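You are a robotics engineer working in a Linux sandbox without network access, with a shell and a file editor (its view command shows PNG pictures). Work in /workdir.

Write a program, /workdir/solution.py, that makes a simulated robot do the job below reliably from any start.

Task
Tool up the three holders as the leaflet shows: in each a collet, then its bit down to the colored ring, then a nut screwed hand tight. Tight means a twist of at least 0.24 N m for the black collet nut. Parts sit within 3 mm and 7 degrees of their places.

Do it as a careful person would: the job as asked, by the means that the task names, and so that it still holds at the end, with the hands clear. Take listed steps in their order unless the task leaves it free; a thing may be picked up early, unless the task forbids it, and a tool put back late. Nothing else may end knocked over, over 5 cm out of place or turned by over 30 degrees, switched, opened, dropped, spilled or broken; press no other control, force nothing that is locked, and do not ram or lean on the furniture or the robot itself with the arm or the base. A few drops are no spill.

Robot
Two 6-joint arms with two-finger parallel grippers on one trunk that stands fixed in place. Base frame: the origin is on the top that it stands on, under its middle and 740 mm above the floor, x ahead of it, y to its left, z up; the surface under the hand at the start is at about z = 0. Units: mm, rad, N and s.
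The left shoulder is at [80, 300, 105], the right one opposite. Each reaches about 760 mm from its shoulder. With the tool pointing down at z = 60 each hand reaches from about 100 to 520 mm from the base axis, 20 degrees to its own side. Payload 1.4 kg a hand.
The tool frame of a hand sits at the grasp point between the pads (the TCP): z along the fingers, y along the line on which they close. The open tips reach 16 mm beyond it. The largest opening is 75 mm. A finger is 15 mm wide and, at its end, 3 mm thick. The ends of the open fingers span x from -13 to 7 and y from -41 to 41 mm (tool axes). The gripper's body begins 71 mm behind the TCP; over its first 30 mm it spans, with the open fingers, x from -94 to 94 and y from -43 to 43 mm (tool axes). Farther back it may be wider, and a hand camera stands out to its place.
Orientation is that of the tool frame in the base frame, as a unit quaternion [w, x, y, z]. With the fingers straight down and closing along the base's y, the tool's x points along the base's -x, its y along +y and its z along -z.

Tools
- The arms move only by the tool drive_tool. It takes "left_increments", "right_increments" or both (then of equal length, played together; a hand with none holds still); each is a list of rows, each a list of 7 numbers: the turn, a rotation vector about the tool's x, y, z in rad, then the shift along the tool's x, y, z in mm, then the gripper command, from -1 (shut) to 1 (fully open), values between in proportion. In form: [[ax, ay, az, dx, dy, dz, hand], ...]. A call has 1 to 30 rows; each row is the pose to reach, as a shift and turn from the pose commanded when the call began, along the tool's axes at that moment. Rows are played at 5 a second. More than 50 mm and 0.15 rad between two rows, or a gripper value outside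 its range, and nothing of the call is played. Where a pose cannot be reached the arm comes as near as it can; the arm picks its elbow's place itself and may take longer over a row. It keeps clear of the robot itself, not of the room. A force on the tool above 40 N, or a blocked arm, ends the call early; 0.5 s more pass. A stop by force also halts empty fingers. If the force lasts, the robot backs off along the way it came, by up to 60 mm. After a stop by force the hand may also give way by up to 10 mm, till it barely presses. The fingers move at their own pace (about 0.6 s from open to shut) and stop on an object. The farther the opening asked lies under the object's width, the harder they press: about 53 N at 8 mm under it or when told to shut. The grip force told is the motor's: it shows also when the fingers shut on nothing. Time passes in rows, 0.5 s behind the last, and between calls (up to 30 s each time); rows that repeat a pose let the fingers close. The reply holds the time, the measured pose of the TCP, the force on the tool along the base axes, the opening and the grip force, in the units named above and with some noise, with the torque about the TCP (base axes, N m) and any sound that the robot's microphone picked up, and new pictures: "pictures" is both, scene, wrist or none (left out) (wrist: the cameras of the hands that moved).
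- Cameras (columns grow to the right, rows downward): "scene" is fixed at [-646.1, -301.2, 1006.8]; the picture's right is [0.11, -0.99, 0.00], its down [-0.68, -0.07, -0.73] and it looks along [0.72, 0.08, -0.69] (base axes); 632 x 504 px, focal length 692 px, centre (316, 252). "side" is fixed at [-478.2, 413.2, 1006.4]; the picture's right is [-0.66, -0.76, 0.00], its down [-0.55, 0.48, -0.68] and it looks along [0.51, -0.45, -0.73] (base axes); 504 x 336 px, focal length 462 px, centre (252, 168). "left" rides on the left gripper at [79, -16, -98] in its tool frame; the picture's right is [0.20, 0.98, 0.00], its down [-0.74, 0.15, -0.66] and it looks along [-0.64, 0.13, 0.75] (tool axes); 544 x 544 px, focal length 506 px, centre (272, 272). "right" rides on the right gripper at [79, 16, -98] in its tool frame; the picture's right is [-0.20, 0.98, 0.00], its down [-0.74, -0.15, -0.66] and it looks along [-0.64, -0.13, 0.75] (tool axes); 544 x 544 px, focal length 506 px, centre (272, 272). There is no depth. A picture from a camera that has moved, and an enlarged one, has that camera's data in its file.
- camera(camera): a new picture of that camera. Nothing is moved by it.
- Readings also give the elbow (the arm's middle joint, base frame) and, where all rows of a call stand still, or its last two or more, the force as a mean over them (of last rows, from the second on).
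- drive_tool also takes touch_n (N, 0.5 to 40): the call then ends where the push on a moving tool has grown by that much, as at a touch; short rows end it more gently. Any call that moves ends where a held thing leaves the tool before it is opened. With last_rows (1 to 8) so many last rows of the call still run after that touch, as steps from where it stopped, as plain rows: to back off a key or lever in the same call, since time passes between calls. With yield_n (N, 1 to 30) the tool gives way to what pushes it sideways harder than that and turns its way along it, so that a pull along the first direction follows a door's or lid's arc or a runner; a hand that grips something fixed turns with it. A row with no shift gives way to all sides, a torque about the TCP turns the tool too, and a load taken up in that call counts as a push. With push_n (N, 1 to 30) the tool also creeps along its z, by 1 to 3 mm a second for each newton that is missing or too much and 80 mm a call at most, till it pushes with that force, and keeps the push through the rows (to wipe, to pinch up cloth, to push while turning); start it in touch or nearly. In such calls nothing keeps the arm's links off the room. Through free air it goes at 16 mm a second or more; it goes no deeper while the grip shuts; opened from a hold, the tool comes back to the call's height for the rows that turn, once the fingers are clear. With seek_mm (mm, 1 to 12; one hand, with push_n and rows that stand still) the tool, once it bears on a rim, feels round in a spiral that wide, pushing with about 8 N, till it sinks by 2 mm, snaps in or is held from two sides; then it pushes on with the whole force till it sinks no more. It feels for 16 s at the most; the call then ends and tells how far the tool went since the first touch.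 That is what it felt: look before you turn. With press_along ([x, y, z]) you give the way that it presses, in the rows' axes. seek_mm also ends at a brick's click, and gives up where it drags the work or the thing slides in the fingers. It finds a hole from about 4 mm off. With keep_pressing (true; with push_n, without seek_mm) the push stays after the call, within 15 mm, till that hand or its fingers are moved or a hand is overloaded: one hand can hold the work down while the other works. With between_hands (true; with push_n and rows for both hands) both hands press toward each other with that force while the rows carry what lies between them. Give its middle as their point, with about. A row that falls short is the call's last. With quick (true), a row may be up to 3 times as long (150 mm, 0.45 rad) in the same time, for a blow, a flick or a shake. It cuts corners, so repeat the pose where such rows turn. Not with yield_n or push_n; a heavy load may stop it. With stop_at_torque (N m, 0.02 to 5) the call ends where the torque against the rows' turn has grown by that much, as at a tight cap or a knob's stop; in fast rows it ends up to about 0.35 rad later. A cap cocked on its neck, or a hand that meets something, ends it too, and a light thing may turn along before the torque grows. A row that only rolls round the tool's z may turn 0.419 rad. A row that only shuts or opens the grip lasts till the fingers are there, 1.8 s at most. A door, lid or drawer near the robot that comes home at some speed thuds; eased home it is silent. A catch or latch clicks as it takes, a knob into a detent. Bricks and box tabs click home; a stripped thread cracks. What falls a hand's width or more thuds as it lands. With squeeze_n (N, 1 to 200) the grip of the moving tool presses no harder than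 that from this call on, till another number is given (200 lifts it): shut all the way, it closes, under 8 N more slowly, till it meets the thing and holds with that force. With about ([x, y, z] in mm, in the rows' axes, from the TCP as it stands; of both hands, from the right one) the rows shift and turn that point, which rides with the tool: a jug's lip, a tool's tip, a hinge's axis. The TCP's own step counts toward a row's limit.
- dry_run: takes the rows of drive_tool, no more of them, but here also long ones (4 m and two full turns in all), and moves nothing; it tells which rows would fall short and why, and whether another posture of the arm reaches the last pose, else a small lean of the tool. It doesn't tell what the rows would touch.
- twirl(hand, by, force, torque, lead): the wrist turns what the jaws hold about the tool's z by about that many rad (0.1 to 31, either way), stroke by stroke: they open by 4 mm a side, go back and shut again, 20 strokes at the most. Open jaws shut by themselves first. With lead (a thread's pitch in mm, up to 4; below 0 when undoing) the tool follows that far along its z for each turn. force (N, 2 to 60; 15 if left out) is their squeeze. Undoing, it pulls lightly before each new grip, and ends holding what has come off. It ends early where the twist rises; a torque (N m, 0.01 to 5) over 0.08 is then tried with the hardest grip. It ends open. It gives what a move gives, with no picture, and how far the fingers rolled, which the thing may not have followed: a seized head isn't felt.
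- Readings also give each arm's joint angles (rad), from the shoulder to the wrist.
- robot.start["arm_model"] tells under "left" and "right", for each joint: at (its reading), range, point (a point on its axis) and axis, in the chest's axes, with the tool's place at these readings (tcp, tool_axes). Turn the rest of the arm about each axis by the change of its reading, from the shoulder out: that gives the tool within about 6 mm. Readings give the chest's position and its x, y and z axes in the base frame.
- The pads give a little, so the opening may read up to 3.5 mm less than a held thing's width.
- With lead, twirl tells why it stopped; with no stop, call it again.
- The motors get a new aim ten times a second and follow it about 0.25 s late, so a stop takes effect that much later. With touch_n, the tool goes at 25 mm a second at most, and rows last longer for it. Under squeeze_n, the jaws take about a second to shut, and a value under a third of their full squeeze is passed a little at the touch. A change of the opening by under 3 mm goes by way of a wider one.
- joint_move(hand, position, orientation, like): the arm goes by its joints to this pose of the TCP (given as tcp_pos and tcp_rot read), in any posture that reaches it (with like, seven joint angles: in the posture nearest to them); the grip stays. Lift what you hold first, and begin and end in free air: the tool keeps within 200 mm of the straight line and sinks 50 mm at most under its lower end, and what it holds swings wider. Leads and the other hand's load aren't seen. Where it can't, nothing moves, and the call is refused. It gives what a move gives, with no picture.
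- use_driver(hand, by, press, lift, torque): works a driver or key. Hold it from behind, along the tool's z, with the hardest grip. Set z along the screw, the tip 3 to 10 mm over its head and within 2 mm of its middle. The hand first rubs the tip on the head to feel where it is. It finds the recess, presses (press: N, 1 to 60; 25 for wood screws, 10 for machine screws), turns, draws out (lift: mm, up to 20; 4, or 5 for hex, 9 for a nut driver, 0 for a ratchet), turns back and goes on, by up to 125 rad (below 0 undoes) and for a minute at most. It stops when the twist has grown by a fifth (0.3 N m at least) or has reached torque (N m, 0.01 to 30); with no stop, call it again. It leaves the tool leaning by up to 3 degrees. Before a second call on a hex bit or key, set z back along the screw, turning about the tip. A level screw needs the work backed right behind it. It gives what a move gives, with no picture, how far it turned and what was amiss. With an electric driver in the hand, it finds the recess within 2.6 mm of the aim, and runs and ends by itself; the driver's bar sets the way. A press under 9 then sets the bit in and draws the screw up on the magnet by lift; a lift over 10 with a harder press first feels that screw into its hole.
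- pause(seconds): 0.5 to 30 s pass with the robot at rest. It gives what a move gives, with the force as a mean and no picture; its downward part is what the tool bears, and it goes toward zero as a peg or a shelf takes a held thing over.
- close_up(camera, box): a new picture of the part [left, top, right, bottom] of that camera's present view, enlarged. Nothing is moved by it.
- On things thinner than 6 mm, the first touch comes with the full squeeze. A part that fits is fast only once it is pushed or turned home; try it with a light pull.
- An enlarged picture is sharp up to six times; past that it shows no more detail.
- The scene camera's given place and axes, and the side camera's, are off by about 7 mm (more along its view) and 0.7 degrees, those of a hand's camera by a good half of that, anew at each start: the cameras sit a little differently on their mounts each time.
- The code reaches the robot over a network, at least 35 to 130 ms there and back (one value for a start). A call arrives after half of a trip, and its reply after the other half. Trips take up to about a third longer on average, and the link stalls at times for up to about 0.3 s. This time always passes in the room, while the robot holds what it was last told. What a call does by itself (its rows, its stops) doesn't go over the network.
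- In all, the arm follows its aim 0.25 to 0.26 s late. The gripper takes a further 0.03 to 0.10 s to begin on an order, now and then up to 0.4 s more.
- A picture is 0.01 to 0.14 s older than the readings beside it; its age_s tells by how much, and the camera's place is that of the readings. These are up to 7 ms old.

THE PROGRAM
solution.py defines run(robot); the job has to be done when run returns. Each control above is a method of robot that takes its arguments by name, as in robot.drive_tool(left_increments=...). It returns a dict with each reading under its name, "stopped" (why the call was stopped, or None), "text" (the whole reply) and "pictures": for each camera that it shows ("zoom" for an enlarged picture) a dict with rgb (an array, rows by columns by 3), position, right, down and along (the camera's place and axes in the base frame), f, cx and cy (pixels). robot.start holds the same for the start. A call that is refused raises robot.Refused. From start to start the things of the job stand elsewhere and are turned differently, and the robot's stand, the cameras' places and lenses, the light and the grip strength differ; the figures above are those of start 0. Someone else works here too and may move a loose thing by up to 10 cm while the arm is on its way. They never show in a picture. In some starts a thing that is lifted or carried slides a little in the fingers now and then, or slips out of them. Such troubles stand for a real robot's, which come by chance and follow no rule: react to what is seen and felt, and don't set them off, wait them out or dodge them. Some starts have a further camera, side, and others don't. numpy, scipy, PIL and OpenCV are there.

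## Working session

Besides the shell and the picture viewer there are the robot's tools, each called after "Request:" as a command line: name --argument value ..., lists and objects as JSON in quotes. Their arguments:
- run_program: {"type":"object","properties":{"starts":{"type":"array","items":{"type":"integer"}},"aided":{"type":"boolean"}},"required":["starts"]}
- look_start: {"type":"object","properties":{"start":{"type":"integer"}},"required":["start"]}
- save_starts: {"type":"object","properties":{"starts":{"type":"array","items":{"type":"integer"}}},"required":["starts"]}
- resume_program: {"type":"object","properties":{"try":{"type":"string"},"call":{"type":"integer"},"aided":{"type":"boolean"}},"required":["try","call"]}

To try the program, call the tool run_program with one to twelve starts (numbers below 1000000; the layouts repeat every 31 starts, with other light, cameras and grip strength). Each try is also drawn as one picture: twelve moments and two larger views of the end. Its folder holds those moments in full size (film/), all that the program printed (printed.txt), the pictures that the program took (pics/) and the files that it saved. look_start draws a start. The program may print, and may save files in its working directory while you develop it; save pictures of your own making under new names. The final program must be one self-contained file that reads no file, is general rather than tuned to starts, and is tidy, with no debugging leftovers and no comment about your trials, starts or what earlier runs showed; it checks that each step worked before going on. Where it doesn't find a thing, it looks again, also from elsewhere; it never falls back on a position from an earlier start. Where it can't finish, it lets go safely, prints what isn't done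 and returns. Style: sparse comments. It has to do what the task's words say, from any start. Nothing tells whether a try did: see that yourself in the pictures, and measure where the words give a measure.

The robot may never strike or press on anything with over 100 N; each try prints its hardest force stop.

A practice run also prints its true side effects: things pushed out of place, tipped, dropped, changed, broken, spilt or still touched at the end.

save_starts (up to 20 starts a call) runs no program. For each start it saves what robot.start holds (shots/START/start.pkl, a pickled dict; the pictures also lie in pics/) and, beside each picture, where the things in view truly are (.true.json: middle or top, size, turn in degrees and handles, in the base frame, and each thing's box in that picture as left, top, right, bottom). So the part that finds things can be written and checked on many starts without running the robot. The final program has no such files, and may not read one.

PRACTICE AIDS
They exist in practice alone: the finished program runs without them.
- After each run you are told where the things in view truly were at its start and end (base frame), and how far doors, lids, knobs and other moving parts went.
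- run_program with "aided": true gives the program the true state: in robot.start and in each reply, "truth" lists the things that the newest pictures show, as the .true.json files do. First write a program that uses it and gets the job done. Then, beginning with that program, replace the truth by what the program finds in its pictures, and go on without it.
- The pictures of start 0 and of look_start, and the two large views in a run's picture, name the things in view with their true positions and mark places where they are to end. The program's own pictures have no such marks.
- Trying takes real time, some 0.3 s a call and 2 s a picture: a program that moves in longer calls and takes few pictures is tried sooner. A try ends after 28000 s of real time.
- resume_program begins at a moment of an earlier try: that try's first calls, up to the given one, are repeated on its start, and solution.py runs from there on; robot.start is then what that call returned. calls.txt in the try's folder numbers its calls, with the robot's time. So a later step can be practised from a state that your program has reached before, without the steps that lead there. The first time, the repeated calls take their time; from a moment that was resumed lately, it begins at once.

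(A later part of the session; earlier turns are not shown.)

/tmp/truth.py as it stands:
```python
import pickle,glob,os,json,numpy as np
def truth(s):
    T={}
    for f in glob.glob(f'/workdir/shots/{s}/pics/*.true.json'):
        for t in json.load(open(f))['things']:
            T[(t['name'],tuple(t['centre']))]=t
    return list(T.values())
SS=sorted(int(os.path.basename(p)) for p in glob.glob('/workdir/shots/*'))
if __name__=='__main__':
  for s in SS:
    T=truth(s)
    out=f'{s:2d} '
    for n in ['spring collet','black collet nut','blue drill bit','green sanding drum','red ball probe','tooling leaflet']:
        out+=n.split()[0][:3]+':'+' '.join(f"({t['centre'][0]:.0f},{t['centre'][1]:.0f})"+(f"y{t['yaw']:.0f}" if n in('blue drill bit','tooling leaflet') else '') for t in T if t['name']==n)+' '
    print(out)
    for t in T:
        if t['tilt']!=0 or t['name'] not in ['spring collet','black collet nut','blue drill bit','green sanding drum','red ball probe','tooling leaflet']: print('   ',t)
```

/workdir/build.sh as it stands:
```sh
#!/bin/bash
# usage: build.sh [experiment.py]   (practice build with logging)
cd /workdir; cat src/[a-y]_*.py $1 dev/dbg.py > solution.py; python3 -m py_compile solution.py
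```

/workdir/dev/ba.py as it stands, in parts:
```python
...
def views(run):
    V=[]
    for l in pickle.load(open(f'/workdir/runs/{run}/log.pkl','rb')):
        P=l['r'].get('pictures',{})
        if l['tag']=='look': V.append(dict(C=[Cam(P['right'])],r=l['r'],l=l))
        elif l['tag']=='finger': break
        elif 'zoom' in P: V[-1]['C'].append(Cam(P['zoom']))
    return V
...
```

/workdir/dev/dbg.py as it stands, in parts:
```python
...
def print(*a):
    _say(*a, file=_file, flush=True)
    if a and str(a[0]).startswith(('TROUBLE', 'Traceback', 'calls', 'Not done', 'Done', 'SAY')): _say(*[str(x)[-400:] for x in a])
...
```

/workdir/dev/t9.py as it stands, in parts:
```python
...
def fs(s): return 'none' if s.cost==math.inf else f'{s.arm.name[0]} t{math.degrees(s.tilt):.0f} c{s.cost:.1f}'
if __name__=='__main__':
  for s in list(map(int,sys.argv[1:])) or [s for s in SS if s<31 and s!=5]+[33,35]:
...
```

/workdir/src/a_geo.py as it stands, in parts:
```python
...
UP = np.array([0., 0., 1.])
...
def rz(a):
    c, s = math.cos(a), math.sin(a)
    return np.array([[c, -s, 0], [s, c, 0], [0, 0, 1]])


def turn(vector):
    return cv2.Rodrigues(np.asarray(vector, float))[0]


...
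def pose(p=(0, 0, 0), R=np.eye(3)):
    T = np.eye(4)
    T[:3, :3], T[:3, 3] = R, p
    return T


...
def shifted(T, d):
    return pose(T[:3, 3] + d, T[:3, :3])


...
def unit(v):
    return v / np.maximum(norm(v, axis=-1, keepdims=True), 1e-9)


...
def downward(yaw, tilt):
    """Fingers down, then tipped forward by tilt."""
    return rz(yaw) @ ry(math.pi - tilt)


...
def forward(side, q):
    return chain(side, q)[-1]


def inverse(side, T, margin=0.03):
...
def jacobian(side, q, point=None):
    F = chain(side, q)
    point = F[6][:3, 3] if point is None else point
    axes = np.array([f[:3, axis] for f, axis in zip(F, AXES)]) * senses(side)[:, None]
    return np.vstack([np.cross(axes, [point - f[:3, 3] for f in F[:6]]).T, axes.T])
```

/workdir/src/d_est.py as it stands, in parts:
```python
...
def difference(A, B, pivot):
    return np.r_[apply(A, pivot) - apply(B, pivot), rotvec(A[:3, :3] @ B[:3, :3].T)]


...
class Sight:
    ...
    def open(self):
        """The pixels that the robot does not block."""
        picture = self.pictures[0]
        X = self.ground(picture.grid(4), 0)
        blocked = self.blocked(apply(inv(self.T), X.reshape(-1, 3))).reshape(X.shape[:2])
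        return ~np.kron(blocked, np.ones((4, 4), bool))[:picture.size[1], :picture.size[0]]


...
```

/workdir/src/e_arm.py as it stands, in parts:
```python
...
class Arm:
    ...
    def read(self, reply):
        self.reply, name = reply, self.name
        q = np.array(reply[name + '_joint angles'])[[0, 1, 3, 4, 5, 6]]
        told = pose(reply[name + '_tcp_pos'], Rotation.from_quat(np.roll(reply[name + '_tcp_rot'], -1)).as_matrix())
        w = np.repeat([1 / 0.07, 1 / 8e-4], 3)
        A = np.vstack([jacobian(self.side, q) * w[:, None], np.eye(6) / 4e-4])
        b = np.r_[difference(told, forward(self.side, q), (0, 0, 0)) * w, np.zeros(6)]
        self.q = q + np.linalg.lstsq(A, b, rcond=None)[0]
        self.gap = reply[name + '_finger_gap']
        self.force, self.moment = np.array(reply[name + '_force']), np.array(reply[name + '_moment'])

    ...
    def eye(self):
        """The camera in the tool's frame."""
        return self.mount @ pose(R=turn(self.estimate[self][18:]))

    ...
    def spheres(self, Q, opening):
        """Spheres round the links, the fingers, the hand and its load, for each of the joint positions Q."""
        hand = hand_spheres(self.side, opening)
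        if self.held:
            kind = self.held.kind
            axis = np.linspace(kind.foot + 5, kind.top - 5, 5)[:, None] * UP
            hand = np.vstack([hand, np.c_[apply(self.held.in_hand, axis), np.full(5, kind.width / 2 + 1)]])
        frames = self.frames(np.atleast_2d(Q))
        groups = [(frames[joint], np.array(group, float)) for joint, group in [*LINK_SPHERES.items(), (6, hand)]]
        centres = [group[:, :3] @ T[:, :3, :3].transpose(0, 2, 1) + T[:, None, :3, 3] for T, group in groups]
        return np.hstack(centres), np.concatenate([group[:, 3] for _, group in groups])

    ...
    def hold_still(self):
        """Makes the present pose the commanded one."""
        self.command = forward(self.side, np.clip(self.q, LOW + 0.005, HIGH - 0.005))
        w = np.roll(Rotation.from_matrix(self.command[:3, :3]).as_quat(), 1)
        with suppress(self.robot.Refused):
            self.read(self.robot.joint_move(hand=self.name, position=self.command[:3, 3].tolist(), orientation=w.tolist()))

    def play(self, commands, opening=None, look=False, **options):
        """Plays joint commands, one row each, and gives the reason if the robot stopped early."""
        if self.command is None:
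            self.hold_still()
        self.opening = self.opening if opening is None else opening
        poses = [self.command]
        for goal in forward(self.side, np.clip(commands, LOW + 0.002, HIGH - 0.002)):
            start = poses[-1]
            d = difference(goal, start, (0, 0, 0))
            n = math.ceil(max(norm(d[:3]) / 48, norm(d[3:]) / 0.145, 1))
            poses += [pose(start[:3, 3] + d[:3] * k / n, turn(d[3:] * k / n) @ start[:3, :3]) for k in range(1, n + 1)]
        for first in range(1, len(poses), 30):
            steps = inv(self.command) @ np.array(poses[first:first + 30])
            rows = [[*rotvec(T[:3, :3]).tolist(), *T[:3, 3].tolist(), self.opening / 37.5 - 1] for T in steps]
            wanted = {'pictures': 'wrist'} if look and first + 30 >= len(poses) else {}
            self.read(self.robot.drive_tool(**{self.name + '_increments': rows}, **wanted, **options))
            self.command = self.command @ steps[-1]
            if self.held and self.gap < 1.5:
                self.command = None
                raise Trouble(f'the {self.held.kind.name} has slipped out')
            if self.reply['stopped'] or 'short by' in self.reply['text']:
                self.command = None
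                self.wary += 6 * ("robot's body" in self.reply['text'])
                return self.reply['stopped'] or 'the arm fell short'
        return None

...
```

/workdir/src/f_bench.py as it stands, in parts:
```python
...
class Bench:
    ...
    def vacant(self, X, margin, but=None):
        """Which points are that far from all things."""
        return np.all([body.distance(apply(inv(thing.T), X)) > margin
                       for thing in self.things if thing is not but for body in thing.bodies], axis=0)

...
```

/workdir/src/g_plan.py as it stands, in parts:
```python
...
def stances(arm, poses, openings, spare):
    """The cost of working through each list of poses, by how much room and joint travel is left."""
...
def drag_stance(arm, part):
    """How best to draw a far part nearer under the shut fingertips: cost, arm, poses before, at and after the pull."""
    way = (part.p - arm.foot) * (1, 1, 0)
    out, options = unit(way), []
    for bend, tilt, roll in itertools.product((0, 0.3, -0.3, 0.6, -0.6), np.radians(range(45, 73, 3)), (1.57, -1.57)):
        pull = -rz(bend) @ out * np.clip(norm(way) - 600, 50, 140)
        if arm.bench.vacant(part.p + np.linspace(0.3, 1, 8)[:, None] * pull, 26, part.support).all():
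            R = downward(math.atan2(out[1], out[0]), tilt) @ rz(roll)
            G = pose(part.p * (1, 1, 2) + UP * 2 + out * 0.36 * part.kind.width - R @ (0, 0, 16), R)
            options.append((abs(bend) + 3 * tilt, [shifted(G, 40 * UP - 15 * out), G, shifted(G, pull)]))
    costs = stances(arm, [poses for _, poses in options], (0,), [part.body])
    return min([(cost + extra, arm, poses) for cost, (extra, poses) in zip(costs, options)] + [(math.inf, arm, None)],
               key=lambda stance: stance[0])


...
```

View /workdir/v/t.png

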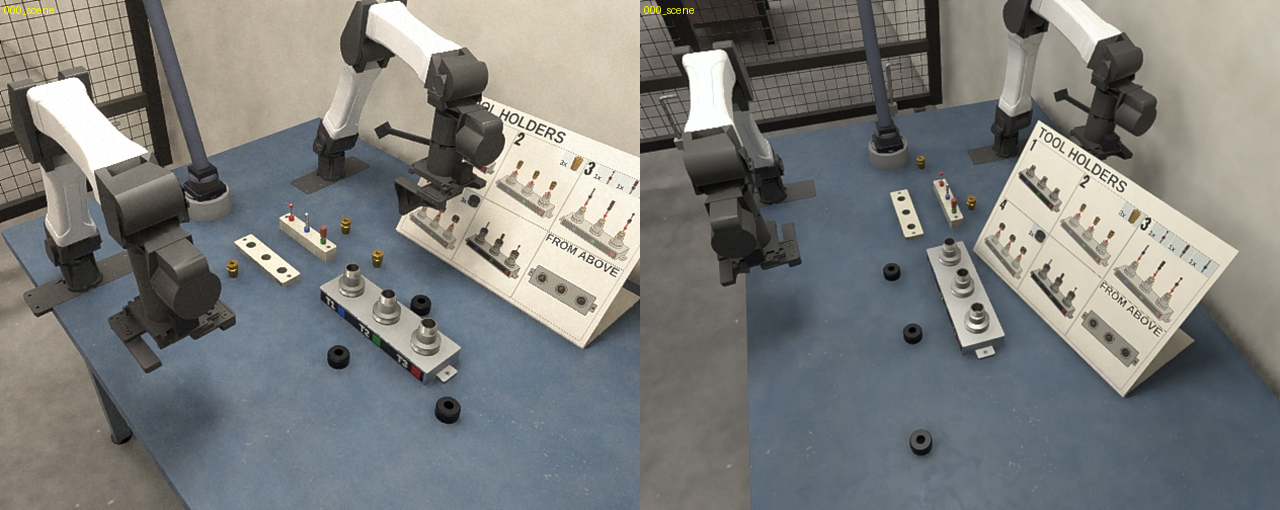

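```bash
cd /workdir && python3 - <<'E'
f='src/g_plan.py'
s=open(f).read()
a=s.index('    out, options = unit(way), []');b=s.index('    costs = stances(arm, [poses for _, poses')
s=s[:a]+'''    out, options = unit(way), []
    for bend, share in itertools.product((0, 0.3, -0.3, 0.6, -0.6), (1, 0.6)):
        pull = -rz(bend) @ out * share * np.clip(norm(way) - 600, 50, 140)
        if arm.bench.vacant(part.p + np.linspace(0.3, 1, 8)[:, None] * pull, 26, part.support).all():
            for tilt, roll in itertools.product(np.radians(range(45, 73, 3)), (0, 0.8, -0.8, 1.57, -1.57)):
                R = downward(math.atan2(out[1], out[0]), tilt) @ rz(roll)
                G = pose(part.p * (1, 1, 2) + UP * 3 + out * 0.36 * part.kind.width - R @ (0, 0, 16), R)
                options.append((abs(bend) - share + 3 * tilt, [shifted(G, 40 * UP - 15 * out), G, shifted(G, pull)]))
'''+s[b:]
open(f,'w').write(s)
E
./build.sh && cd dev && python3 t9.py 8 12 16 18 27
```

```text
 8 | nut85 DRAG r742 3.3 p24 4s
12 | col0 l t24 c0.6 -> c0.6 | red85 r t47 c2.1 -> c0.8 [-85 l t16 110] [0 l t31 83] | nut85 DRAG r723 2.7 p24 [85 l t37 41] 4s
16 | red85 r t47 c2.1 -> c0.8 [-85 l t24 138] | nut0 l t31 c1.0 -> c0.6 [0 l t31 110] | nut85 DRAG r682 3.6 p36 [85 l t37 41] 4s
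18 | nut85 DRAG r688 1.9 p42 5s
27 | nut85 DRAG r714 2.4 p30 4s
```

Request:
run_program --starts '[0,3,6,7,8,11,14,16]'

```text
start 0: the program ran to its end; ended at 880 s after 307 calls; force stops 0; side effects: none; picture: runs/017_start0/film.png
truly, at the start (base frame, mm): spring collet middle [81.0, -35.0, 16.0], turned -91.0 degrees; spring collet middle [37.0, -162.0, 16.0], turned 28.0 degrees; spring collet middle [243.0, -11.0, 16.0], turned 99.0 degrees; blue drill bit middle [85.0, 113.0, 36.0], turned -45.0 degrees; green sanding drum middle [120.0, 78.0, 33.0], turned -45.0 degrees; red ball probe middle [49.0, 148.0, 34.0], turned -45.0 degrees; black collet nut middle [532.0, -375.0, 11.0], turned -38.0 degrees; black collet nut middle [408.0, -356.0, 11.0], turned -9.0 degrees; black collet nut middle [153.0, -234.0, 11.0], turned -19.0 degrees; tooling leaflet middle [400.0, 85.0, 133.0], turned -29.0 degrees
truly, at the end (base frame, mm): spring collet middle [240.0, -113.0, 72.0], turned 163.0 degrees; spring collet middle [37.0, -162.0, 16.0], turned 28.0 degrees; spring collet middle [180.0, -53.0, 73.0], turned 98.0 degrees; blue drill bit middle [180.0, -54.0, 98.0], turned -108.0 degrees; green sanding drum middle [240.0, -113.0, 95.0], turned -132.0 degrees; red ball probe middle [49.0, 148.0, 34.0], turned -45.0 degrees; black collet nut middle [240.0, -113.0, 81.0], turned -78.0 degrees; black collet nut middle [180.0, -53.0, 81.0], turned 42.0 degrees; black collet nut middle [153.0, -234.0, 11.0], turned -19.0 degrees; tooling leaflet middle [400.0, 85.0, 133.0], turned -29.0 degrees
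TROUBLE the arm fell short
TROUBLE the arm fell short
TROUBLE the hand does not see the rack
TROUBLE the hand does not see the rack
TROUBLE the hand does not see the rack
TROUBLE the hand does not see the rack
TROUBLE the hand does not see the rack
TROUBLE the hand does not see the rack
TROUBLE the hand does not see the rack
TROUBLE the hand does not see the rack
Not done: holder 3 lacks its collet, its bit, its nut, the tightening of its nut
calls 307 time 880.3

start 3: the program ran to its end; ended at 1203 s after 707 calls; force stops 0; side effects: none; picture: runs/017_start3/film.png
truly, at the start (base frame, mm): spring collet middle [198.0, -218.0, 16.0], turned -85.0 degrees; spring collet middle [395.0, -46.0, 16.0], turned 49.0 degrees; spring collet middle [339.0, 61.0, 16.0], turned -11.0 degrees; blue drill bit middle [226.0, 42.0, 36.0], turned -45.0 degrees; green sanding drum middle [262.0, 7.0, 33.0], turned -45.0 degrees; red ball probe middle [191.0, 78.0, 34.0], turned -45.0 degrees; black collet nut middle [274.0, -210.0, 11.0], turned 169.0 degrees; black collet nut middle [512.0, -142.0, 11.0], turned -82.0 degrees; black collet nut middle [607.0, -213.0, 11.0], turned -22.0 degrees; tooling leaflet middle [650.0, -29.0, 133.0], turned -51.0 degrees
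truly, at the end (base frame, mm): spring collet middle [322.0, -123.0, 73.0], turned 46.0 degrees; spring collet middle [442.0, -244.0, 72.0], turned -46.0 degrees; blue drill bit middle [321.0, -123.0, 98.0], turned -135.0 degrees; green sanding drum middle [381.0, -184.0, 95.0], turned 24.0 degrees; red ball probe middle [442.0, -244.0, 96.0], turned 151.0 degrees; black collet nut middle [382.0, -184.0, 81.0], turned 111.0 degrees; black collet nut middle [322.0, -124.0, 81.0], turned -67.0 degrees; black collet nut middle [442.0, -244.0, 81.0], turned -29.0 degrees
TROUBLE the red bit does not go in
TROUBLE the red bit does not go in
TROUBLE the red bit does not go in
TROUBLE the red bit is not where it was
TROUBLE the red bit is not where it was
TROUBLE the red bit is not where it was
calls 707 time 1203.0

start 6: the program ran to its end; ended at 944 s after 486 calls; force stops 0; side effects: none; picture: runs/017_start6/film.png
truly, at the start (base frame, mm): spring collet middle [71.0, 36.0, 16.0], turned -104.0 degrees; spring collet middle [300.0, -124.0, 16.0], turned 161.0 degrees; spring collet middle [370.0, -31.0, 16.0], turned 28.0 degrees; blue drill bit middle [226.0, 113.0, 36.0], turned -45.0 degrees; green sanding drum middle [262.0, 78.0, 33.0], turned -45.0 degrees; red ball probe middle [191.0, 148.0, 34.0], turned -45.0 degrees; black collet nut middle [538.0, -288.0, 11.0], turned -111.0 degrees; black collet nut middle [293.0, -233.0, 11.0], turned -89.0 degrees; black collet nut middle [543.0, -479.0, 11.0], turned -63.0 degrees; tooling leaflet middle [480.0, 169.0, 133.0], turned -59.0 degrees
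truly, at the end (base frame, mm): spring collet middle [382.0, -113.0, 73.0], turned 4.0 degrees; spring collet middle [321.0, -53.0, 73.0], turned 160.0 degrees; spring collet middle [442.0, -173.0, 72.0], turned 4.0 degrees; blue drill bit middle [321.0, -53.0, 98.0], turned -120.0 degrees; green sanding drum middle [381.0, -114.0, 95.0], turned -143.0 degrees; red ball probe middle [441.0, -174.0, 96.0], turned -156.0 degrees; black collet nut middle [382.0, -113.0, 81.0], turned -90.0 degrees; black collet nut middle [322.0, -53.0, 81.0], turned -144.0 degrees; black collet nut middle [442.0, -173.0, 81.0], turned -39.0 degrees; tooling leaflet middle [480.0, 169.0, 133.0], turned -59.0 degrees
calls 486 time 943.6

start 7: the program ran to its end; ended at 1720 s after 1120 calls; force stops 0; side effects: none; picture: runs/017_start7/film.png
truly, at the start (base frame, mm): spring collet middle [113.0, -1.0, 16.0], turned 121.0 degrees; spring collet middle [591.0, -173.0, 16.0], turned -151.0 degrees; spring collet middle [410.0, 30.0, 16.0], turned -45.0 degrees; blue drill bit middle [297.0, 42.0, 36.0], turned -45.0 degrees; green sanding drum middle [332.0, 7.0, 33.0], turned -45.0 degrees; red ball probe middle [262.0, 78.0, 34.0], turned -45.0 degrees; black collet nut middle [375.0, -240.0, 11.0], turned -65.0 degrees; black collet nut middle [622.0, -409.0, 11.0], turned 57.0 degrees; black collet nut middle [465.0, -379.0, 11.0], turned 32.0 degrees; tooling leaflet middle [586.0, 93.0, 133.0], turned -48.0 degrees
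truly, at the end (base frame, mm): spring collet middle [393.0, -124.0, 73.0], turned 74.0 degrees; spring collet middle [512.0, -244.0, 72.0], turned -178.0 degrees; spring collet middle [452.0, -184.0, 72.0], turned -68.0 degrees; blue drill bit middle [393.0, -124.0, 98.0], turned -145.0 degrees; green sanding drum middle [452.0, -184.0, 95.0], turned 0.0 degrees; red ball probe middle [512.0, -245.0, 96.0], turned -157.0 degrees; black collet nut middle [453.0, -184.0, 81.0], turned -117.0 degrees; black collet nut middle [513.0, -244.0, 81.0], turned 37.0 degrees; black collet nut middle [392.0, -124.0, 81.0], turned 44.0 degrees; tooling leaflet middle [586.0, 93.0, 133.0], turned -48.0 degrees
TROUBLE the collet does not go in
TROUBLE the collet does not go in
TROUBLE the collet does not go in
TROUBLE the collet is not where it was
TROUBLE the red bit does not go in
calls 1120 time 1720.1

start 8: the program ran to its end; ended at 2010 s after 1422 calls; force stops 1, the hardest at 40 N; side effects: none; picture: runs/017_start8/film.png
truly, at the start (base frame, mm): spring collet middle [325.0, 123.0, 16.0], turned 78.0 degrees; spring collet middle [563.0, -103.0, 16.0], turned -84.0 degrees; spring collet middle [269.0, 215.0, 16.0], turned -154.0 degrees; blue drill bit middle [297.0, 42.0, 36.0], turned -45.0 degrees; green sanding drum middle [332.0, 7.0, 33.0], turned -45.0 degrees; red ball probe middle [262.0, 78.0, 34.0], turned -45.0 degrees; black collet nut middle [324.0, -221.0, 11.0], turned 44.0 degrees; black collet nut middle [762.0, -541.0, 11.0], turned 108.0 degrees; black collet nut middle [634.0, -260.0, 11.0], turned -31.0 degrees; tooling leaflet middle [626.0, 52.0, 133.0], turned -51.0 degrees
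truly, at the end (base frame, mm): spring collet middle [392.0, -124.0, 72.0], turned 30.0 degrees; spring collet middle [513.0, -244.0, 73.0], turned 38.0 degrees; spring collet middle [269.0, 215.0, 16.0], turned -154.0 degrees; blue drill bit middle [392.0, -124.0, 98.0], turned -84.0 degrees; green sanding drum middle [332.0, 7.0, 33.0], turned -45.0 degrees; red ball probe middle [512.0, -244.0, 96.0], turned 179.0 degrees; black collet nut middle [392.0, -124.0, 81.0], turned 45.0 degrees; black collet nut middle [762.0, -541.0, 11.0], turned 108.0 degrees; black collet nut middle [513.0, -244.0, 81.0], turned -74.0 degrees
TROUBLE the collet does not go in
TROUBLE the collet does not go in
TROUBLE the collet does not go in
TROUBLE the arm fell short
TROUBLE the arm fell short
TROUBLE the collet does not go in
TROUBLE the collet does not go in
TROUBLE the collet does not go in
TROUBLE the collet does not go in
TROUBLE the collet does not go in
TROUBLE the collet does not go in
TROUBLE stopped in row 2 (right hand): the force on the tool passed its limit at 40 N (the readings are from after the stop); the commanded pose is now the measured one
Not done: holder 2 lacks its collet, its bit, its nut, the tightening of its nut
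calls 1422 time 2010.3

start 11: the program ran to its end; ended at 1068 s after 590 calls; force stops 0; side effects: none; picture: runs/017_start11/film.png
truly, at the start (base frame, mm): spring collet middle [179.0, 134.0, 16.0], turned 173.0 degrees; spring collet middle [229.0, -92.0, 16.0], turned 83.0 degrees; spring collet middle [298.0, 39.0, 16.0], turned 174.0 degrees; blue drill bit middle [226.0, 42.0, 36.0], turned -45.0 degrees; green sanding drum middle [262.0, 7.0, 33.0], turned -45.0 degrees; red ball probe middle [191.0, 78.0, 34.0], turned -45.0 degrees; black collet nut middle [337.0, -339.0, 11.0], turned 24.0 degrees; black collet nut middle [624.0, -365.0, 11.0], turned 52.0 degrees; black collet nut middle [567.0, -225.0, 11.0], turned 99.0 degrees; tooling leaflet middle [634.0, -44.0, 133.0], turned -37.0 degrees
truly, at the end (base frame, mm): spring collet middle [442.0, -244.0, 72.0], turned 114.0 degrees; spring collet middle [382.0, -184.0, 72.0], turned 35.0 degrees; spring collet middle [321.0, -124.0, 73.0], turned 169.0 degrees; blue drill bit middle [321.0, -124.0, 98.0], turned -132.0 degrees; green sanding drum middle [382.0, -184.0, 95.0], turned 23.0 degrees; red ball probe middle [442.0, -244.0, 96.0], turned -168.0 degrees; black collet nut middle [322.0, -124.0, 81.0], turned 38.0 degrees; black collet nut middle [442.0, -244.0, 81.0], turned 54.0 degrees; black collet nut middle [382.0, -184.0, 81.0], turned 111.0 degrees
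TROUBLE the collet does not go in
TROUBLE the collet does not go in
calls 590 time 1067.7

start 14: the program ran to its end; ended at 1238 s after 670 calls; force stops 0; side effects: none; picture: runs/017_start14/film.png
truly, at the start (base frame, mm): spring collet middle [164.0, -58.0, 16.0], turned 4.0 degrees; spring collet middle [267.0, -234.0, 16.0], turned 65.0 degrees; spring collet middle [355.0, 65.0, 16.0], turned -47.0 degrees; blue drill bit middle [226.0, 113.0, 36.0], turned -45.0 degrees; green sanding drum middle [262.0, 78.0, 33.0], turned -45.0 degrees; red ball probe middle [191.0, 148.0, 34.0], turned -45.0 degrees; black collet nut middle [384.0, -338.0, 11.0], turned -65.0 degrees; black collet nut middle [634.0, -284.0, 11.0], turned 78.0 degrees; black collet nut middle [647.0, -194.0, 11.0], turned 118.0 degrees; tooling leaflet middle [526.0, 138.0, 133.0], turned -56.0 degrees
truly, at the end (base frame, mm): spring collet middle [322.0, -53.0, 72.0], turned -7.0 degrees; spring collet middle [381.0, -113.0, 72.0], turned 89.0 degrees; spring collet middle [442.0, -173.0, 72.0], turned -51.0 degrees; blue drill bit middle [322.0, -54.0, 98.0], turned -131.0 degrees; green sanding drum middle [381.0, -113.0, 95.0], turned -156.0 degrees; red ball probe middle [442.0, -173.0, 96.0], turned -168.0 degrees; black collet nut middle [322.0, -53.0, 81.0], turned -26.0 degrees; black collet nut middle [382.0, -113.0, 81.0], turned 78.0 degrees; black collet nut middle [442.0, -173.0, 81.0], turned 92.0 degrees; tooling leaflet middle [526.0, 138.0, 133.0], turned -56.0 degrees
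TROUBLE the collet is not where it was
TROUBLE the collet does not go in
TROUBLE the collet does not go in
TROUBLE the collet does not go in
calls 670 time 1237.5

start 16: the program ran to its end; ended at 1883 s after 1247 calls; force stops 0; side effects: none; picture: runs/017_start16/film.png
truly, at the start (base frame, mm): spring collet middle [224.0, -81.0, 16.0], turned -73.0 degrees; spring collet middle [373.0, 145.0, 16.0], turned 145.0 degrees; spring collet middle [255.0, 171.0, 16.0], turned 107.0 degrees; blue drill bit middle [230.0, 90.0, 36.0], turned 0.0 degrees; green sanding drum middle [280.0, 90.0, 33.0], turned 0.0 degrees; red ball probe middle [180.0, 90.0, 34.0], turned 0.0 degrees; black collet nut middle [507.0, 119.0, 11.0], turned 51.0 degrees; black collet nut middle [505.0, -68.0, 11.0], turned -4.0 degrees; black collet nut middle [679.0, -13.0, 11.0], turned 95.0 degrees; tooling leaflet middle [528.0, 348.0, 133.0], turned 0.0 degrees
truly, at the end (base frame, mm): spring collet middle [415.0, 40.0, 72.0], turned -72.0 degrees; spring collet middle [585.0, 40.0, 72.0], turned 123.0 degrees; spring collet middle [500.0, 40.0, 73.0], turned 71.0 degrees; blue drill bit middle [415.0, 40.0, 98.0], turned 23.0 degrees; green sanding drum middle [500.0, 40.0, 95.0], turned 36.0 degrees; red ball probe middle [585.0, 40.0, 96.0], turned 35.0 degrees; black collet nut middle [500.0, 40.0, 81.0], turned 78.0 degrees; black collet nut middle [415.0, 40.0, 81.0], turned -2.0 degrees; black collet nut middle [585.0, 40.0, 81.0], turned 59.0 degrees; tooling leaflet middle [528.0, 348.0, 133.0], turned 0.0 degrees
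TROUBLE the blue bit does not go in
TROUBLE the nut does not go in
calls 1247 time 1883.1
```

```bash
cd /workdir && for s in 3 11 14 7 8; do echo == $s; grep -E "gate|seat|TROUBLE|PLAN" runs/017_start$s/log.txt | cut -c1-110 | head -24; done
```

```text
== 3
PLAN collet -85 0.0008321494557894638 [395.44 -45.59  15.5 ] right [ 8. 36. 36.] None
      gate 78.0 [-0.55 -0.49 73.41] [ 0.1  0.1 -0.9]
      seat 57.5 [ 0.46  0.95 58.44] [ 1.2 -0.2  4.1]
PLAN collet 0 0.030069823870074147 [ 198.21 -217.46   15.5 ] right [ 8.  0. 24.] None
      gate 78.0 [-0.79 -0.96 74.46] [0.7 0.  0.5]
      seat 57.5 [-0.13  0.02 57.57] [4.1 1.4 5.4]
PLAN collet 85 0.04067774955472493 [339.93  60.97  15.5 ] right [16. 48. 12.] None
      gate 78.0 [-1.43 -0.1  74.98] [-2.7 -0.1 -1.5]
      seat 57.5 [-0.51 -1.05 60.23] [ 0.4 -1.4  4.3]
PLAN blue bit -85 0.2180909239788107 [227.03  42.45  36.15] right [ 16. 168.  36.] None
      gate 112.8 [ -0.29  -0.18 109.01] [1.1 2.1 1. ]
      seat 88.5 [-0.5   0.58 88.97] [4.  2.2 5.9]
PLAN green bit 0 1.3848398304573544 [261.94   7.98  32.9 ] right [ 8.  0. 24.] None
      gate 112.8 [ -0.56   0.11 110.79] [-1.4 -1.3 -0.4]
      gate 112.8 [ -0.75   0.54 109.96] [1.5 0.1 1.1]
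      gate 112.8 [ -0.41   0.16 109.54] [3.  0.2 1.3]
      seat 88.5 [ 0.09 -0.12 89.57] [1.2 0.9 3.9]
PLAN red bit 85 1.1554935841619058 [190.96  78.27  34.15] right [  16. -180.   12.] None
      gate 112.8 [ -0.48   0.47 111.7 ] [-0.2  0.2  0.8]
      gate 112.8 [ -0.41  -0.02 109.93] [0.  0.8 0.6]
      gate 112.8 [ -0.81   0.13 111.48] [-2.6 -1.5 -0.5]
      gate 112.8 [ -0.81   0.13 111.48] [-3.3  0.   0.2]
      gate 112.8 [  0.03  -0.47 110.49] [0.1 1.  1.9]
      gate 112.8 [  0.03  -0.55 110.49] [0.1 0.3 0.5]
== 11
PLAN collet -85 0.0009263876524292535 [297.25  38.86  15.5 ] right [ 8. 60. 36.] None
      gate 78.0 [-0.87  0.92 74.36] [-0.1  0.4 -0.4]
      seat 57.5 [-0.14  0.38 62.57] [1.  1.7 5.4]
      gate 78.0 [-1.29 -0.54 72.68] [-0.5  0.2 -1. ]
      seat 57.5 [-0.41 -0.12 62.37] [ 1.3 -0.4  7. ]
      gate 78.0 [-0.19 -0.59 72.58] [ 0.7 -0.1 -0.4]
      seat 57.5 [ 0.13  0.22 62.78] [1.4 0.9 6.5]
      gate 78.0 [-1.17  0.13 73.57] [ 0.2  0.6 -0.1]
      seat 57.5 [-1.85 -0.62 62.47] [-1.6 -1.4  4.9]
      gate 78.0 [-0.56 -0.5  74.14] [0.5 1.  0.2]
      seat 57.5 [ 1.51  0.86 62.55] [ 0.1 -0.6  5. ]
      gate 78.0 [-0.18 -1.48 72.65] [-0.4  0.8 -1.5]
      seat 57.5 [-1.29 -0.07 62.79] [0.5 0.6 5.4]
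      gate 78.0 [-1.15 -1.35 72.64] [-0.7  0.  -1.2]
      seat 57.5 [-0.23 -1.29 62.39] [ 0.7 -0.9  5.9]
      gate 78.0 [-0.51 -0.1  74.31] [0.2 0.5 0.2]
      seat 57.5 [ 1.35  1.53 62.58] [ 1.1 -0.6  6.5]
TROUBLE the collet does not go in
      gate 78.0 [-0.91 -1.08 72.43] [-1.  -0.5 -1.5]
      seat 57.5 [-0.6   0.17 62.43] [3.4 2.5 7. ]
      gate 78.0 [-0.48 -0.96 71.66] [ 1.4  0.1 -0.3]
      seat 57.5 [-0.05 -0.2  62.75] [1.5 1.3 5. ]
      gate 78.0 [-1.08  0.07 72.82] [-0.7 -0.3 -0.2]
      seat 57.5 [-0.17  0.59 62.49] [1.3 0.9 6.4]
== 14
PLAN collet -85 0.002540058890228681 [ 269.56 -236.16   15.5 ] right [ 8. 12. 48.] None
TROUBLE the collet is not where it was
PLAN collet -85 0.10195493619413071 [165.31 -59.89  15.5 ] right [ 8. 60. 48.] None
      gate 78.0 [-0.78 -0.46 73.96] [-1.1 -0.7 -0.2]
      seat 57.5 [-0.09 -0.19 57.23] [1.8 1.3 4. ]
PLAN collet 0 0.0022839364944104807 [ 336.25 -274.2    15.5 ] right [ 8.  0. 24.] None
      gate 78.0 [-1.04  0.51 72.69] [-1.6 -0.1 -1.8]
      seat 57.5 [-0.56  0.19 58.2 ] [3.9 2.  5.4]
PLAN collet 85 0.0407561080656292 [355.7  63.3  15.5] right [16. 48. 12.] None
      gate 78.0 [-0.61  0.4  73.51] [-0.2 -0.1 -0.8]
      seat 57.5 [-0.65 -0.09 64.04] [-0.7  0.   4.9]
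      gate 78.0 [-1.26  0.84 74.27] [-0.4  0.1  0.4]
      seat 57.5 [-1.46 -0.47 64.24] [-0.9 -0.1  5.2]
      gate 78.0 [-0.67  0.34 72.63] [-1.1  0.1 -0.5]
      seat 57.5 [-0.55 -0.16 64.51] [-1.8  0.2  5.3]
      gate 78.0 [-0.71  0.65 72.6 ] [-2.9 -2.  -2.3]
      seat 57.5 [-1.67  0.33 64.39] [-2.7  0.   5.4]
      gate 78.0 [-0.19  0.76 73.66] [-0.7 -0.7 -1.4]
      seat 57.5 [ 0.45  0.8  64.32] [3.4 0.5 6.2]
      gate 78.0 [-0.72  0.41 77.01] [-0.9 -0.5  0.4]
      gate 78.0 [-1.01  0.29 74.64] [-1.9 -0.6 -1.7]
      seat 57.5 [-1.06  0.7  64.51] [1.6 1.1 6.9]
      gate 78.0 [-0.45 -0.62 74.47] [-0.1 -0.5  0.3]
      seat 57.5 [-0.14 -0.83 64.84] [-0.8 -0.4  5.9]
== 7
PLAN collet -85 0.0019301145481420486 [116.88   3.09  15.5 ] right [ 8. 72. 24.] None
      gate 78.0 [-1.32  0.14 73.97] [ 0.2 -0.9  0. ]
      seat 57.5 [-0.15  0.66 58.41] [5.  2.1 4.8]
PLAN collet 0 0.08622742610602843 [414.09  32.31  15.5 ] right [16. 36. 12.] None
      gate 78.0 [-0.4  -0.47 77.2 ] [ 2.8 -0.3  1. ]
      gate 78.0 [-0.38 -0.7  76.97] [-0.3 -1.1  0.7]
      gate 78.0 [-1.26 -0.53 74.85] [-1.1 -0.2 -0.6]
      seat 57.5 [-0.83 -0.28 63.98] [ 1.5 -0.1  6.3]
      gate 78.0 [-0.15 -0.92 74.73] [-3.  -1.2 -1.7]
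      seat 57.5 [-0.51  0.28 63.81] [2.1 0.4 5.6]
      gate 78.0 [ 0.01  1.25 75.56] [-0.2  0.8  0.6]
      gate 78.0 [ 0.05  1.16 75.42] [-0.7 -0.1  0.1]
      gate 78.0 [-0.91 -0.17 75.66] [0.  0.4 0.6]
      gate 78.0 [-0.83 -0.26 75.58] [-1.2 -1.3 -0.4]
      gate 78.0 [-1.27 -0.05 74.68] [ 0.2 -0.2  0.2]
      seat 57.5 [-1.83 -0.21 64.07] [0.9 1.2 6.1]
TROUBLE the collet does not go in
      gate 78.0 [-1.12  0.18 74.26] [ 0.7  0.1 -0.4]
      seat 57.5 [-1.26 -0.03 64.38] [2.8 0.1 6.9]
      gate 78.0 [ 0.02 -0.63 76.03] [ 0.1 -0.5  0.1]
      gate 78.0 [-0.06 -0.72 75.94] [ 0.  -0.1 -0.9]
      gate 78.0 [-0.45 -0.77 76.54] [ 1.1 -0.7  0.6]
      gate 78.0 [-0.55 -0.49 76.36] [0.2 1.2 0.2]
      gate 78.0 [-0.15  0.44 75.4 ] [-0.4  0.5 -0.1]
== 8
PLAN collet -85 0.1583803076147081 [323.14 124.    15.5 ] right [24. 60. 24.] None
      gate 78.0 [-0.73 -1.06 73.48] [1.  0.3 1.4]
      seat 57.5 [-1.72 -0.15 63.5 ] [0.3 0.  7.1]
      gate 78.0 [-1.58 -0.11 72.7 ] [-0.8  0.4 -1.3]
      seat 57.5 [-2.21  0.23 63.42] [-1.3 -1.7  6. ]
      gate 78.0 [-1.35 -0.76 73.86] [ 1.8 -0.1  0.8]
      seat 57.5 [-1.35  0.45 63.58] [-0.6 -0.6  5.9]
      gate 78.0 [-0.04  0.   71.97] [-1.3 -0.4 -0.6]
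      seat 57.5 [-2.58 -0.57 63.57] [-0.8 -2.1  5.4]
      gate 78.0 [ 0.43 -0.87 74.01] [1.1 0.7 0.2]
      seat 57.5 [ 0.33 -0.36 63.46] [-2.6 -1.9  5.3]
      gate 78.0 [-0.98 -0.75 70.17] [-1.5 -0.4 -1.4]
      seat 57.5 [-2.09 -0.49 63.33] [-1.  -0.5  6.3]
      gate 78.0 [-0.21 -1.2  72.77] [0.8 0.6 0.1]
      seat 57.5 [-0.72 -0.78 63.32] [-2.5 -1.9  5.1]
TROUBLE the collet does not go in
      gate 78.0 [-1.08 -0.69 71.88] [-0.7 -0.1  0. ]
      seat 57.5 [-1.17 -0.56 63.3 ] [-1.5 -0.2  6. ]
      gate 78.0 [-0.84 -0.68 72.57] [ 0.4  0.4 -0.5]
      seat 57.5 [-1.1  -0.6  63.25] [-1.  -0.1  6.4]
      gate 78.0 [-0.74 -0.92 71.17] [-0.2  0.9 -0.9]
      seat 57.5 [-0.83 -0.32 63.42] [-2.4 -0.2  4.7]
      gate 78.0 [-1.   -0.88 71.21] [-0.5 -0.4 -1.7]
      seat 57.5 [-2.44 -0.75 63.15] [-1.3 -0.7  6.7]
```

```bash
cd /workdir && grep -v "fit#" runs/017_start11/log.txt | sed -n '5,45p' | cut -c1-150; for s in 3 11 14 7 8 6 0; do echo $s $(grep -A14 "> insert" runs/017_start$s/log.txt | grep "in hand" | awk 'NR%2==1' | cut -c15-40 | head -8 | tr '\n' ' '); done
```

```text
PLAN collet -85 0.0009263876524292535 [297.25  38.86  15.5 ] right [ 8. 60. 36.] None
> pick call 12 t 8
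      glide 14 [295.57  34.99  67.23] err [-3.1  -2.27  0.81] F [-2.5 -2.7 -1. ] gap 53.1
      glide 15 [297.11  36.71  51.06] err [-2.05 -0.63  1.61] F [-2.3 -2.1 -0.6] gap 53.1
      settle True 1 [-2.09 -0.65  1.61] -> [ 0.16  0.49 -0.48]
      settle False 5 [-0.94 -0.96  2.03] -> [-0.66 -1.46 -5.78]
      glide 25 [294.68  32.47 108.89] err [-0.08  1.32 -9.5 ] F [ 0.3  0.7 -1.4] gap 18.9
> insert call 25 t 32
      in hand [-2.48 -0.02  6.29] axis [-0.12 -0.01 -0.99]
      glide 28 [ 319.81 -126.39  113.38] err [-2.28  0.35 -2.76] F [ 0.9  0.9 -0.3] gap 18.9
      settle True 1 [-2.77  0.24 -2.81] -> [ 0.81 -0.31  0.04]
      in hand [-2.59  0.07  6.23] axis [-0.12 -0.01 -0.99]
      settle True 2 [ 1.32 -0.73  0.52] -> [0.04 0.53 0.43]
      gate 78.0 [-0.87  0.92 74.36] [-0.1  0.4 -0.4]
      glide 35 [ 319.34 -125.96   85.9 ] err [-0.47  0.1   9.03] F [1.  1.7 5.4] gap 18.9
      seat 57.5 [-0.14  0.38 62.57] [1.  1.7 5.4]
      glide 36 [ 319.34 -125.96  114.4 ] err [-0.98  0.14 -2.3 ] F [-2.7 -1.9 -2.6] gap 18.9
      in hand [-2.62  0.09  6.28] axis [-0.12 -0.01 -0.99]
      settle True 1 [-1.2  -0.17 -1.05] -> [-0.64  0.05 -0.35]
      gate 78.0 [-1.29 -0.54 72.68] [-0.5  0.2 -1. ]
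      glide 41 [ 319.35 -125.73   86.06] err [-0.66 -0.29  8.84] F [ 1.3 -0.4  7. ] gap 18.9
      seat 57.5 [-0.41 -0.12 62.37] [ 1.3 -0.4  7. ]
      glide 42 [ 319.35 -125.73  114.56] err [-1.14 -0.54 -1.89] F [-0.7  0.1 -1.8] gap 18.9
      in hand [-2.66  0.1   6.33] axis [-0.12 -0.01 -0.99]
      settle True 1 [-1.23  0.5  -0.25] -> [ 0.66 -0.47 -0.22]
      gate 78.0 [-0.19 -0.59 72.58] [ 0.7 -0.1 -0.4]
      glide 47 [ 319.36 -126.82   85.9 ] err [-0.31  0.08  9.23] F [1.4 0.9 6.5] gap 18.9
      seat 57.5 [ 0.13  0.22 62.78] [1.4 0.9 6.5]
      glide 48 [ 319.36 -126.82  114.4 ] err [-0.76 -0.82 -2.79] F [-2.  -1.4 -2.8] gap 18.9
      in hand [-2.61  0.11  6.26] axis [-0.12 -0.01 -0.99]
      settle True 3 [-1.98 -2.96 -1.27] -> [-0.35  0.21 -0.08]
      gate 78.0 [-1.17  0.13 73.57] [ 0.2  0.6 -0.1]
      glide 55 [ 320.54 -124.85   85.86] err [-2.02 -0.79  8.95] F [-1.6 -1.4  4.9] gap 18.9
      seat 57.5 [-1.85 -0.62 62.47] [-1.6 -1.4  4.9]
      glide 56 [ 320.54 -124.85  114.36] err [-1.36 -0.71 -2.58] F [-1.  -1.3 -2. ] gap 18.9
      in hand [-2.66  0.12  6.3 ] axis [-0.12 -0.01 -0.99]
      settle True 1 [ 1.65  0.67 -1.1 ] -> [-0.08 -0.38 -0.61]
      gate 78.0 [-0.56 -0.5  74.14] [0.5 1.  0.2]
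      glide 61 [ 317.41 -126.25   85.87] err [1.01 0.46 8.98] F [ 0.1 -0.6  5. ] gap 18.9
      seat 57.5 [ 1.51  0.86 62.55] [ 0.1 -0.6  5. ]
      glide 62 [ 317.41 -126.25  114.37] err [-0.59 -0.36 -2.31] F [ 0.2 -0.6 -1.4] gap 18.9
3 [-0.55 -0.06 11.32] axis [ [-0.36 0. 12.01] axis [ [-2.39 0.06 10.35] axis [ [ 0.19 0.35 12.3 ] axis [ [-0.64 0.31 11.22] axis [ [ 0.21 0.18 12.67] axis [ [ 0.14 0.19 12.8 ] axis [ [-0.92 -0.07 14.49] axis [
11 [-2.48 -0.02 6.29] axis [ [-2.55 0.17 6.16] axis [ [-2.57 -0.04 6.07] axis [ [ 0.55 0. 12.2 ] axis [ [-0.52 0.04 11.69] axis [ [ 1.78 0.25 12.83] axis [ [ 0.21 0.09 10.11] axis [ [ 1.02 -0. 13.39] axis [
14 [-0.29 0.14 13.36] axis [ [ 0.13 0.23 11.24] axis [ [-3.5 0.3 5.62] axis [ [-3.6 0.07 5.85] axis [ [-3.41 -0.05 6. ] axis [ [ 1.02 -0.12 12.99] axis [ [-0.24 0.05 11.26] axis [ [-0.05 0.08 11.09] axis [
7 [-1.41 -0.13 10.98] axis [ [-3.35 0.15 6.03] axis [ [-3.65 0. 6.26] axis [ [-3.43 0.09 6.29] axis [ [ 1.12 0.13 12.85] axis [ [ 3.28 0.38 13.16] axis [ [ 3.62 0.46 12.38] axis [ [ 1.42 0.08 11.87] axis [
8 [-2.34 -0.28 8.05] axis [ [-2.34 -0.13 7.93] axis [ [-2.33 -0.12 7.99] axis [ [-0.09 -0.24 10.68] axis [ [-7.86 -0.5 -4.04] axis [ [-7.72 -0.2 -4.43] axis [ [-7.59 -0.17 -4.53] axis [ [-8.02 -0.29 -3.93] axis [
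6 [ 1.29 0. 14.54] axis [ [-1.09 -0.06 9.92] axis [ [ 0.94 -0.37 10.44] axis [ [ 2.03 -0.19 10.64] axis [ [ 1.36 -0.12 10.24] axis [ [ 0.66 -0.13 11.76] axis [ [-0.66 -0.23 11.59] axis [ [-0.72 -0.12 10.99] axis [
0 [-0.35 0.5 12.46] axis [ [ 0.2 0.49 12.69] axis [ [-0.2 0.78 11.56] axis [ [ 0.16 0.82 11.07] axis [ [ 0.89 0.88 11.2 ] axis [ [-0.72 0.69 11.19] axis [ [-0.24 0.7 11.29] axis [
```

```bash
cd /workdir && cat > dev/an3.py <<'E'
from lib import *
def reading(r,name):
    q=np.array(r[name+'_joint angles'])[[0,1,3,4,5,6]];side=1 if name=='right' else -1
    told=pose(r[name+'_tcp_pos'],Rotation.from_quat(np.roll(r[name+'_tcp_rot'],-1)).as_matrix())
    w=np.repeat([1/0.07,1/8e-4],3);A=np.vstack([jacobian(side,q)*w[:,None],np.eye(6)/4e-4])
    return q+np.linalg.lstsq(A,np.r_[difference(told,forward(side,q),(0,0,0))*w,np.zeros(6)],rcond=None)[0]
def plays(run,name='right'):
    L=pickle.load(open(f'/workdir/runs/{run}/log.pkl','rb'));side=1 if name=='right' else -1
    cmd=None;q=None;out=[]
    for n,tool,kw,r in L:
        if n<0 or name+'_tcp_pos' not in r: continue
        q1=reading(r,name)
        if tool=='joint_move' and kw['hand']==name: cmd=pose(kw['position'],Rotation.from_quat(np.roll(kw['orientation'],-1)).as_matrix())
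        if tool=='drive_tool' and name+'_increments' in kw and cmd is not None:
            P=[cmd@pose(x[3:6],turn(x[:3])) for x in kw[name+'_increments']];Q=[inverse(side,T,-.2) for T in [cmd]+P];cmd=P[-1]
            if r['stopped'] or 'short by' in r['text']: cmd=None
            elif all(x is not None for x in Q): out.append(dict(n=n,q0=q,prev=Q[0],rows=np.array(Q[1:]),q1=q1,F=np.array(r[name+'_force']),gap=r[name+'_finger_gap'],grip=[x[6] for x in kw[name+'_increments']],t=r['time']))
        q=q1
    return out
if __name__=='__main__':
    D=plays(sys.argv[1]);j=int(sys.argv[4]) if len(sys.argv)>4 else 1
    for d in D:
        if int(sys.argv[2])<=d['n']<=int(sys.argv[3]):
            print(d['n'],'prev %.0f'%((d['prev'][j]-d['q0'][j])*1e3),'rows',((d['rows'][:,j]-d['q0'][j])*1e3).round().astype(int)[-8:],'moved %.1f'%((d['q1'][j]-d['q0'][j])*1e3),'Fz',d['F'][2],'r %.0f'%norm(forward(1,d['q1'])[:2,3]-(60,-300)),d['gap'])
E
cd dev; python3 an3.py 017_start11 14 42;  python3 an3.py 017_start3 150 175
```

```text
14 prev 12 rows [-21  20  24  24   2] moved -2.6 Fz -1.0 r 403 53.1
15 prev 5 rows [27 32 38 38 16] moved 11.2 Fz -0.6 r 407 53.1
16 prev 4 rows [49  2] moved 4.8 Fz 0.6 r 409 53.1
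17 prev -2 rows [28 34 40 46 52 52 30] moved 24.2 Fz -0.1 r 407 53.1
18 prev 5 rows [-41 -41 -41 -19] moved -6.7 Fz -1.6 r 406 53.1
19 prev -13 rows [-38 -38 -38 -16] moved -0.3 Fz 0.1 r 406 53.1
20 prev -16 rows [-38 -38 -38 -16] moved -1.1 Fz 1.1 r 407 53.1
21 prev -15 rows [-37 -37 -37 -15] moved -0.2 Fz 0.0 r 407 53.1
22 prev -15 rows [-37 -37 -37 -15] moved -0.7 Fz 1.4 r 407 53.1
23 prev -14 rows [0 0] moved 1.1 Fz 0.8 r 407 18.9
24 prev -1 rows [-24 -26 -28 -23] moved -0.6 Fz -4.1 r 404 18.9
25 prev -23 rows [-34 -43 -50 -53 -25 -25 -31] moved -12.0 Fz -1.4 r 406 18.9
26 prev -19 rows [-310 -339 -367 -395 -424 -402 -402 -402] moved -388.4 Fz 0.1 r 311 18.9
28 prev -13 rows [-25 -29 -32 -34 -34 -12] moved -5.2 Fz -0.3 r 309 18.9
29 prev -7 rows [-56  -6] moved -9.3 Fz -0.4 r 311 18.9
32 prev 4 rows [0 0] moved 0.4 Fz -0.6 r 311 18.9
33 prev -0 rows [0 0] moved 0.0 Fz -0.8 r 311 18.9
34 prev -0 rows [31 39 48 48 26] moved 21.8 Fz -0.4 r 311 18.9
35 prev 4 rows [-26 -28 -30 -31 -33 -26 -26 -12] moved -29.1 Fz 5.4 r 310 18.9
36 prev 17 rows [24 26 27 29 31 31 31 11] moved 11.6 Fz -2.6 r 310 18.9
39 prev -1 rows [-48  -2] moved -2.9 Fz -0.1 r 310 18.9
40 prev 1 rows [30 37 45 45 23] moved 25.6 Fz -1.0 r 310 18.9
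41 prev -3 rows [-28 -30 -33 -35 -38 -40 -40 -18] moved -32.5 Fz 7.0 r 310 18.9
42 prev 15 rows [23 25 26 27 29 25 25  8] moved 5.2 Fz -1.8 r 310 18.9
150 prev 4 rows [-31 -32 -34 -36 -37 -30 -30 -16] moved -23.6 Fz 3.9 r 339 10.6
151 prev 7 rows [0 0] moved -0.4 Fz -0.2 r 339 27.6
152 prev 0 rows [-24 -26  -8  12  19  21  21  -1] moved -0.2 Fz -2.0 r 336 27.6
154 prev -1 rows [112 116 122 126 132 110 110 110] moved 103.6 Fz -1.8 r 384 31.7
155 prev 7 rows [26 33 42 42 20] moved 16.1 Fz -0.3 r 392 31.7
156 prev 4 rows [27 33 39 39 17] moved 14.9 Fz 0.8 r 394 31.7
157 prev 2 rows [0 0 0 0] moved -0.2 Fz 1.9 r 396 31.7
158 prev 0 rows [0 0 0 0] moved 0.1 Fz 1.3 r 396 31.7
159 prev -0 rows [0 0] moved -0.1 Fz 1.0 r 396 31.7
160 prev 0 rows [28 34 39 45 51 57 57 35] moved 34.9 Fz -0.5 r 394 31.7
161 prev -0 rows [-47 -47 -47 -25] moved -21.4 Fz 0.6 r 394 31.7
162 prev -3 rows [0 0] moved -0.3 Fz 0.9 r 394 31.4
163 prev 0 rows [0 0] moved 0.0 Fz 2.3 r 394 31.4
164 prev -0 rows [0 0] moved 0.6 Fz 0.3 r 397 31.7
165 prev -1 rows [0 0] moved -0.1 Fz 0.4 r 397 10.3
166 prev 0 rows [-30 -32 -34 -36 -38 -39 -40 -30] moved -6.7 Fz -4.2 r 395 10.3
167 prev -24 rows [-35 -45 -52 -52 -30] moved -14.8 Fz -0.8 r 392 10.3
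168 prev -15 rows [-64 -64 -63 -63 -66 -68 -68 -68] moved -49.6 Fz -0.9 r 385 10.3
170 prev -19 rows [-28 -34 -34 -12] moved -1.3 Fz 2.4 r 382 10.3
171 prev -11 rows [-59  -6] moved -4.7 Fz 0.9 r 383 10.3
172 prev -1 rows [-56  -3] moved -0.0 Fz 0.0 r 383 10.3
173 prev -3 rows [-58  -2] moved -0.1 Fz 1.1 r 383 10.3
```

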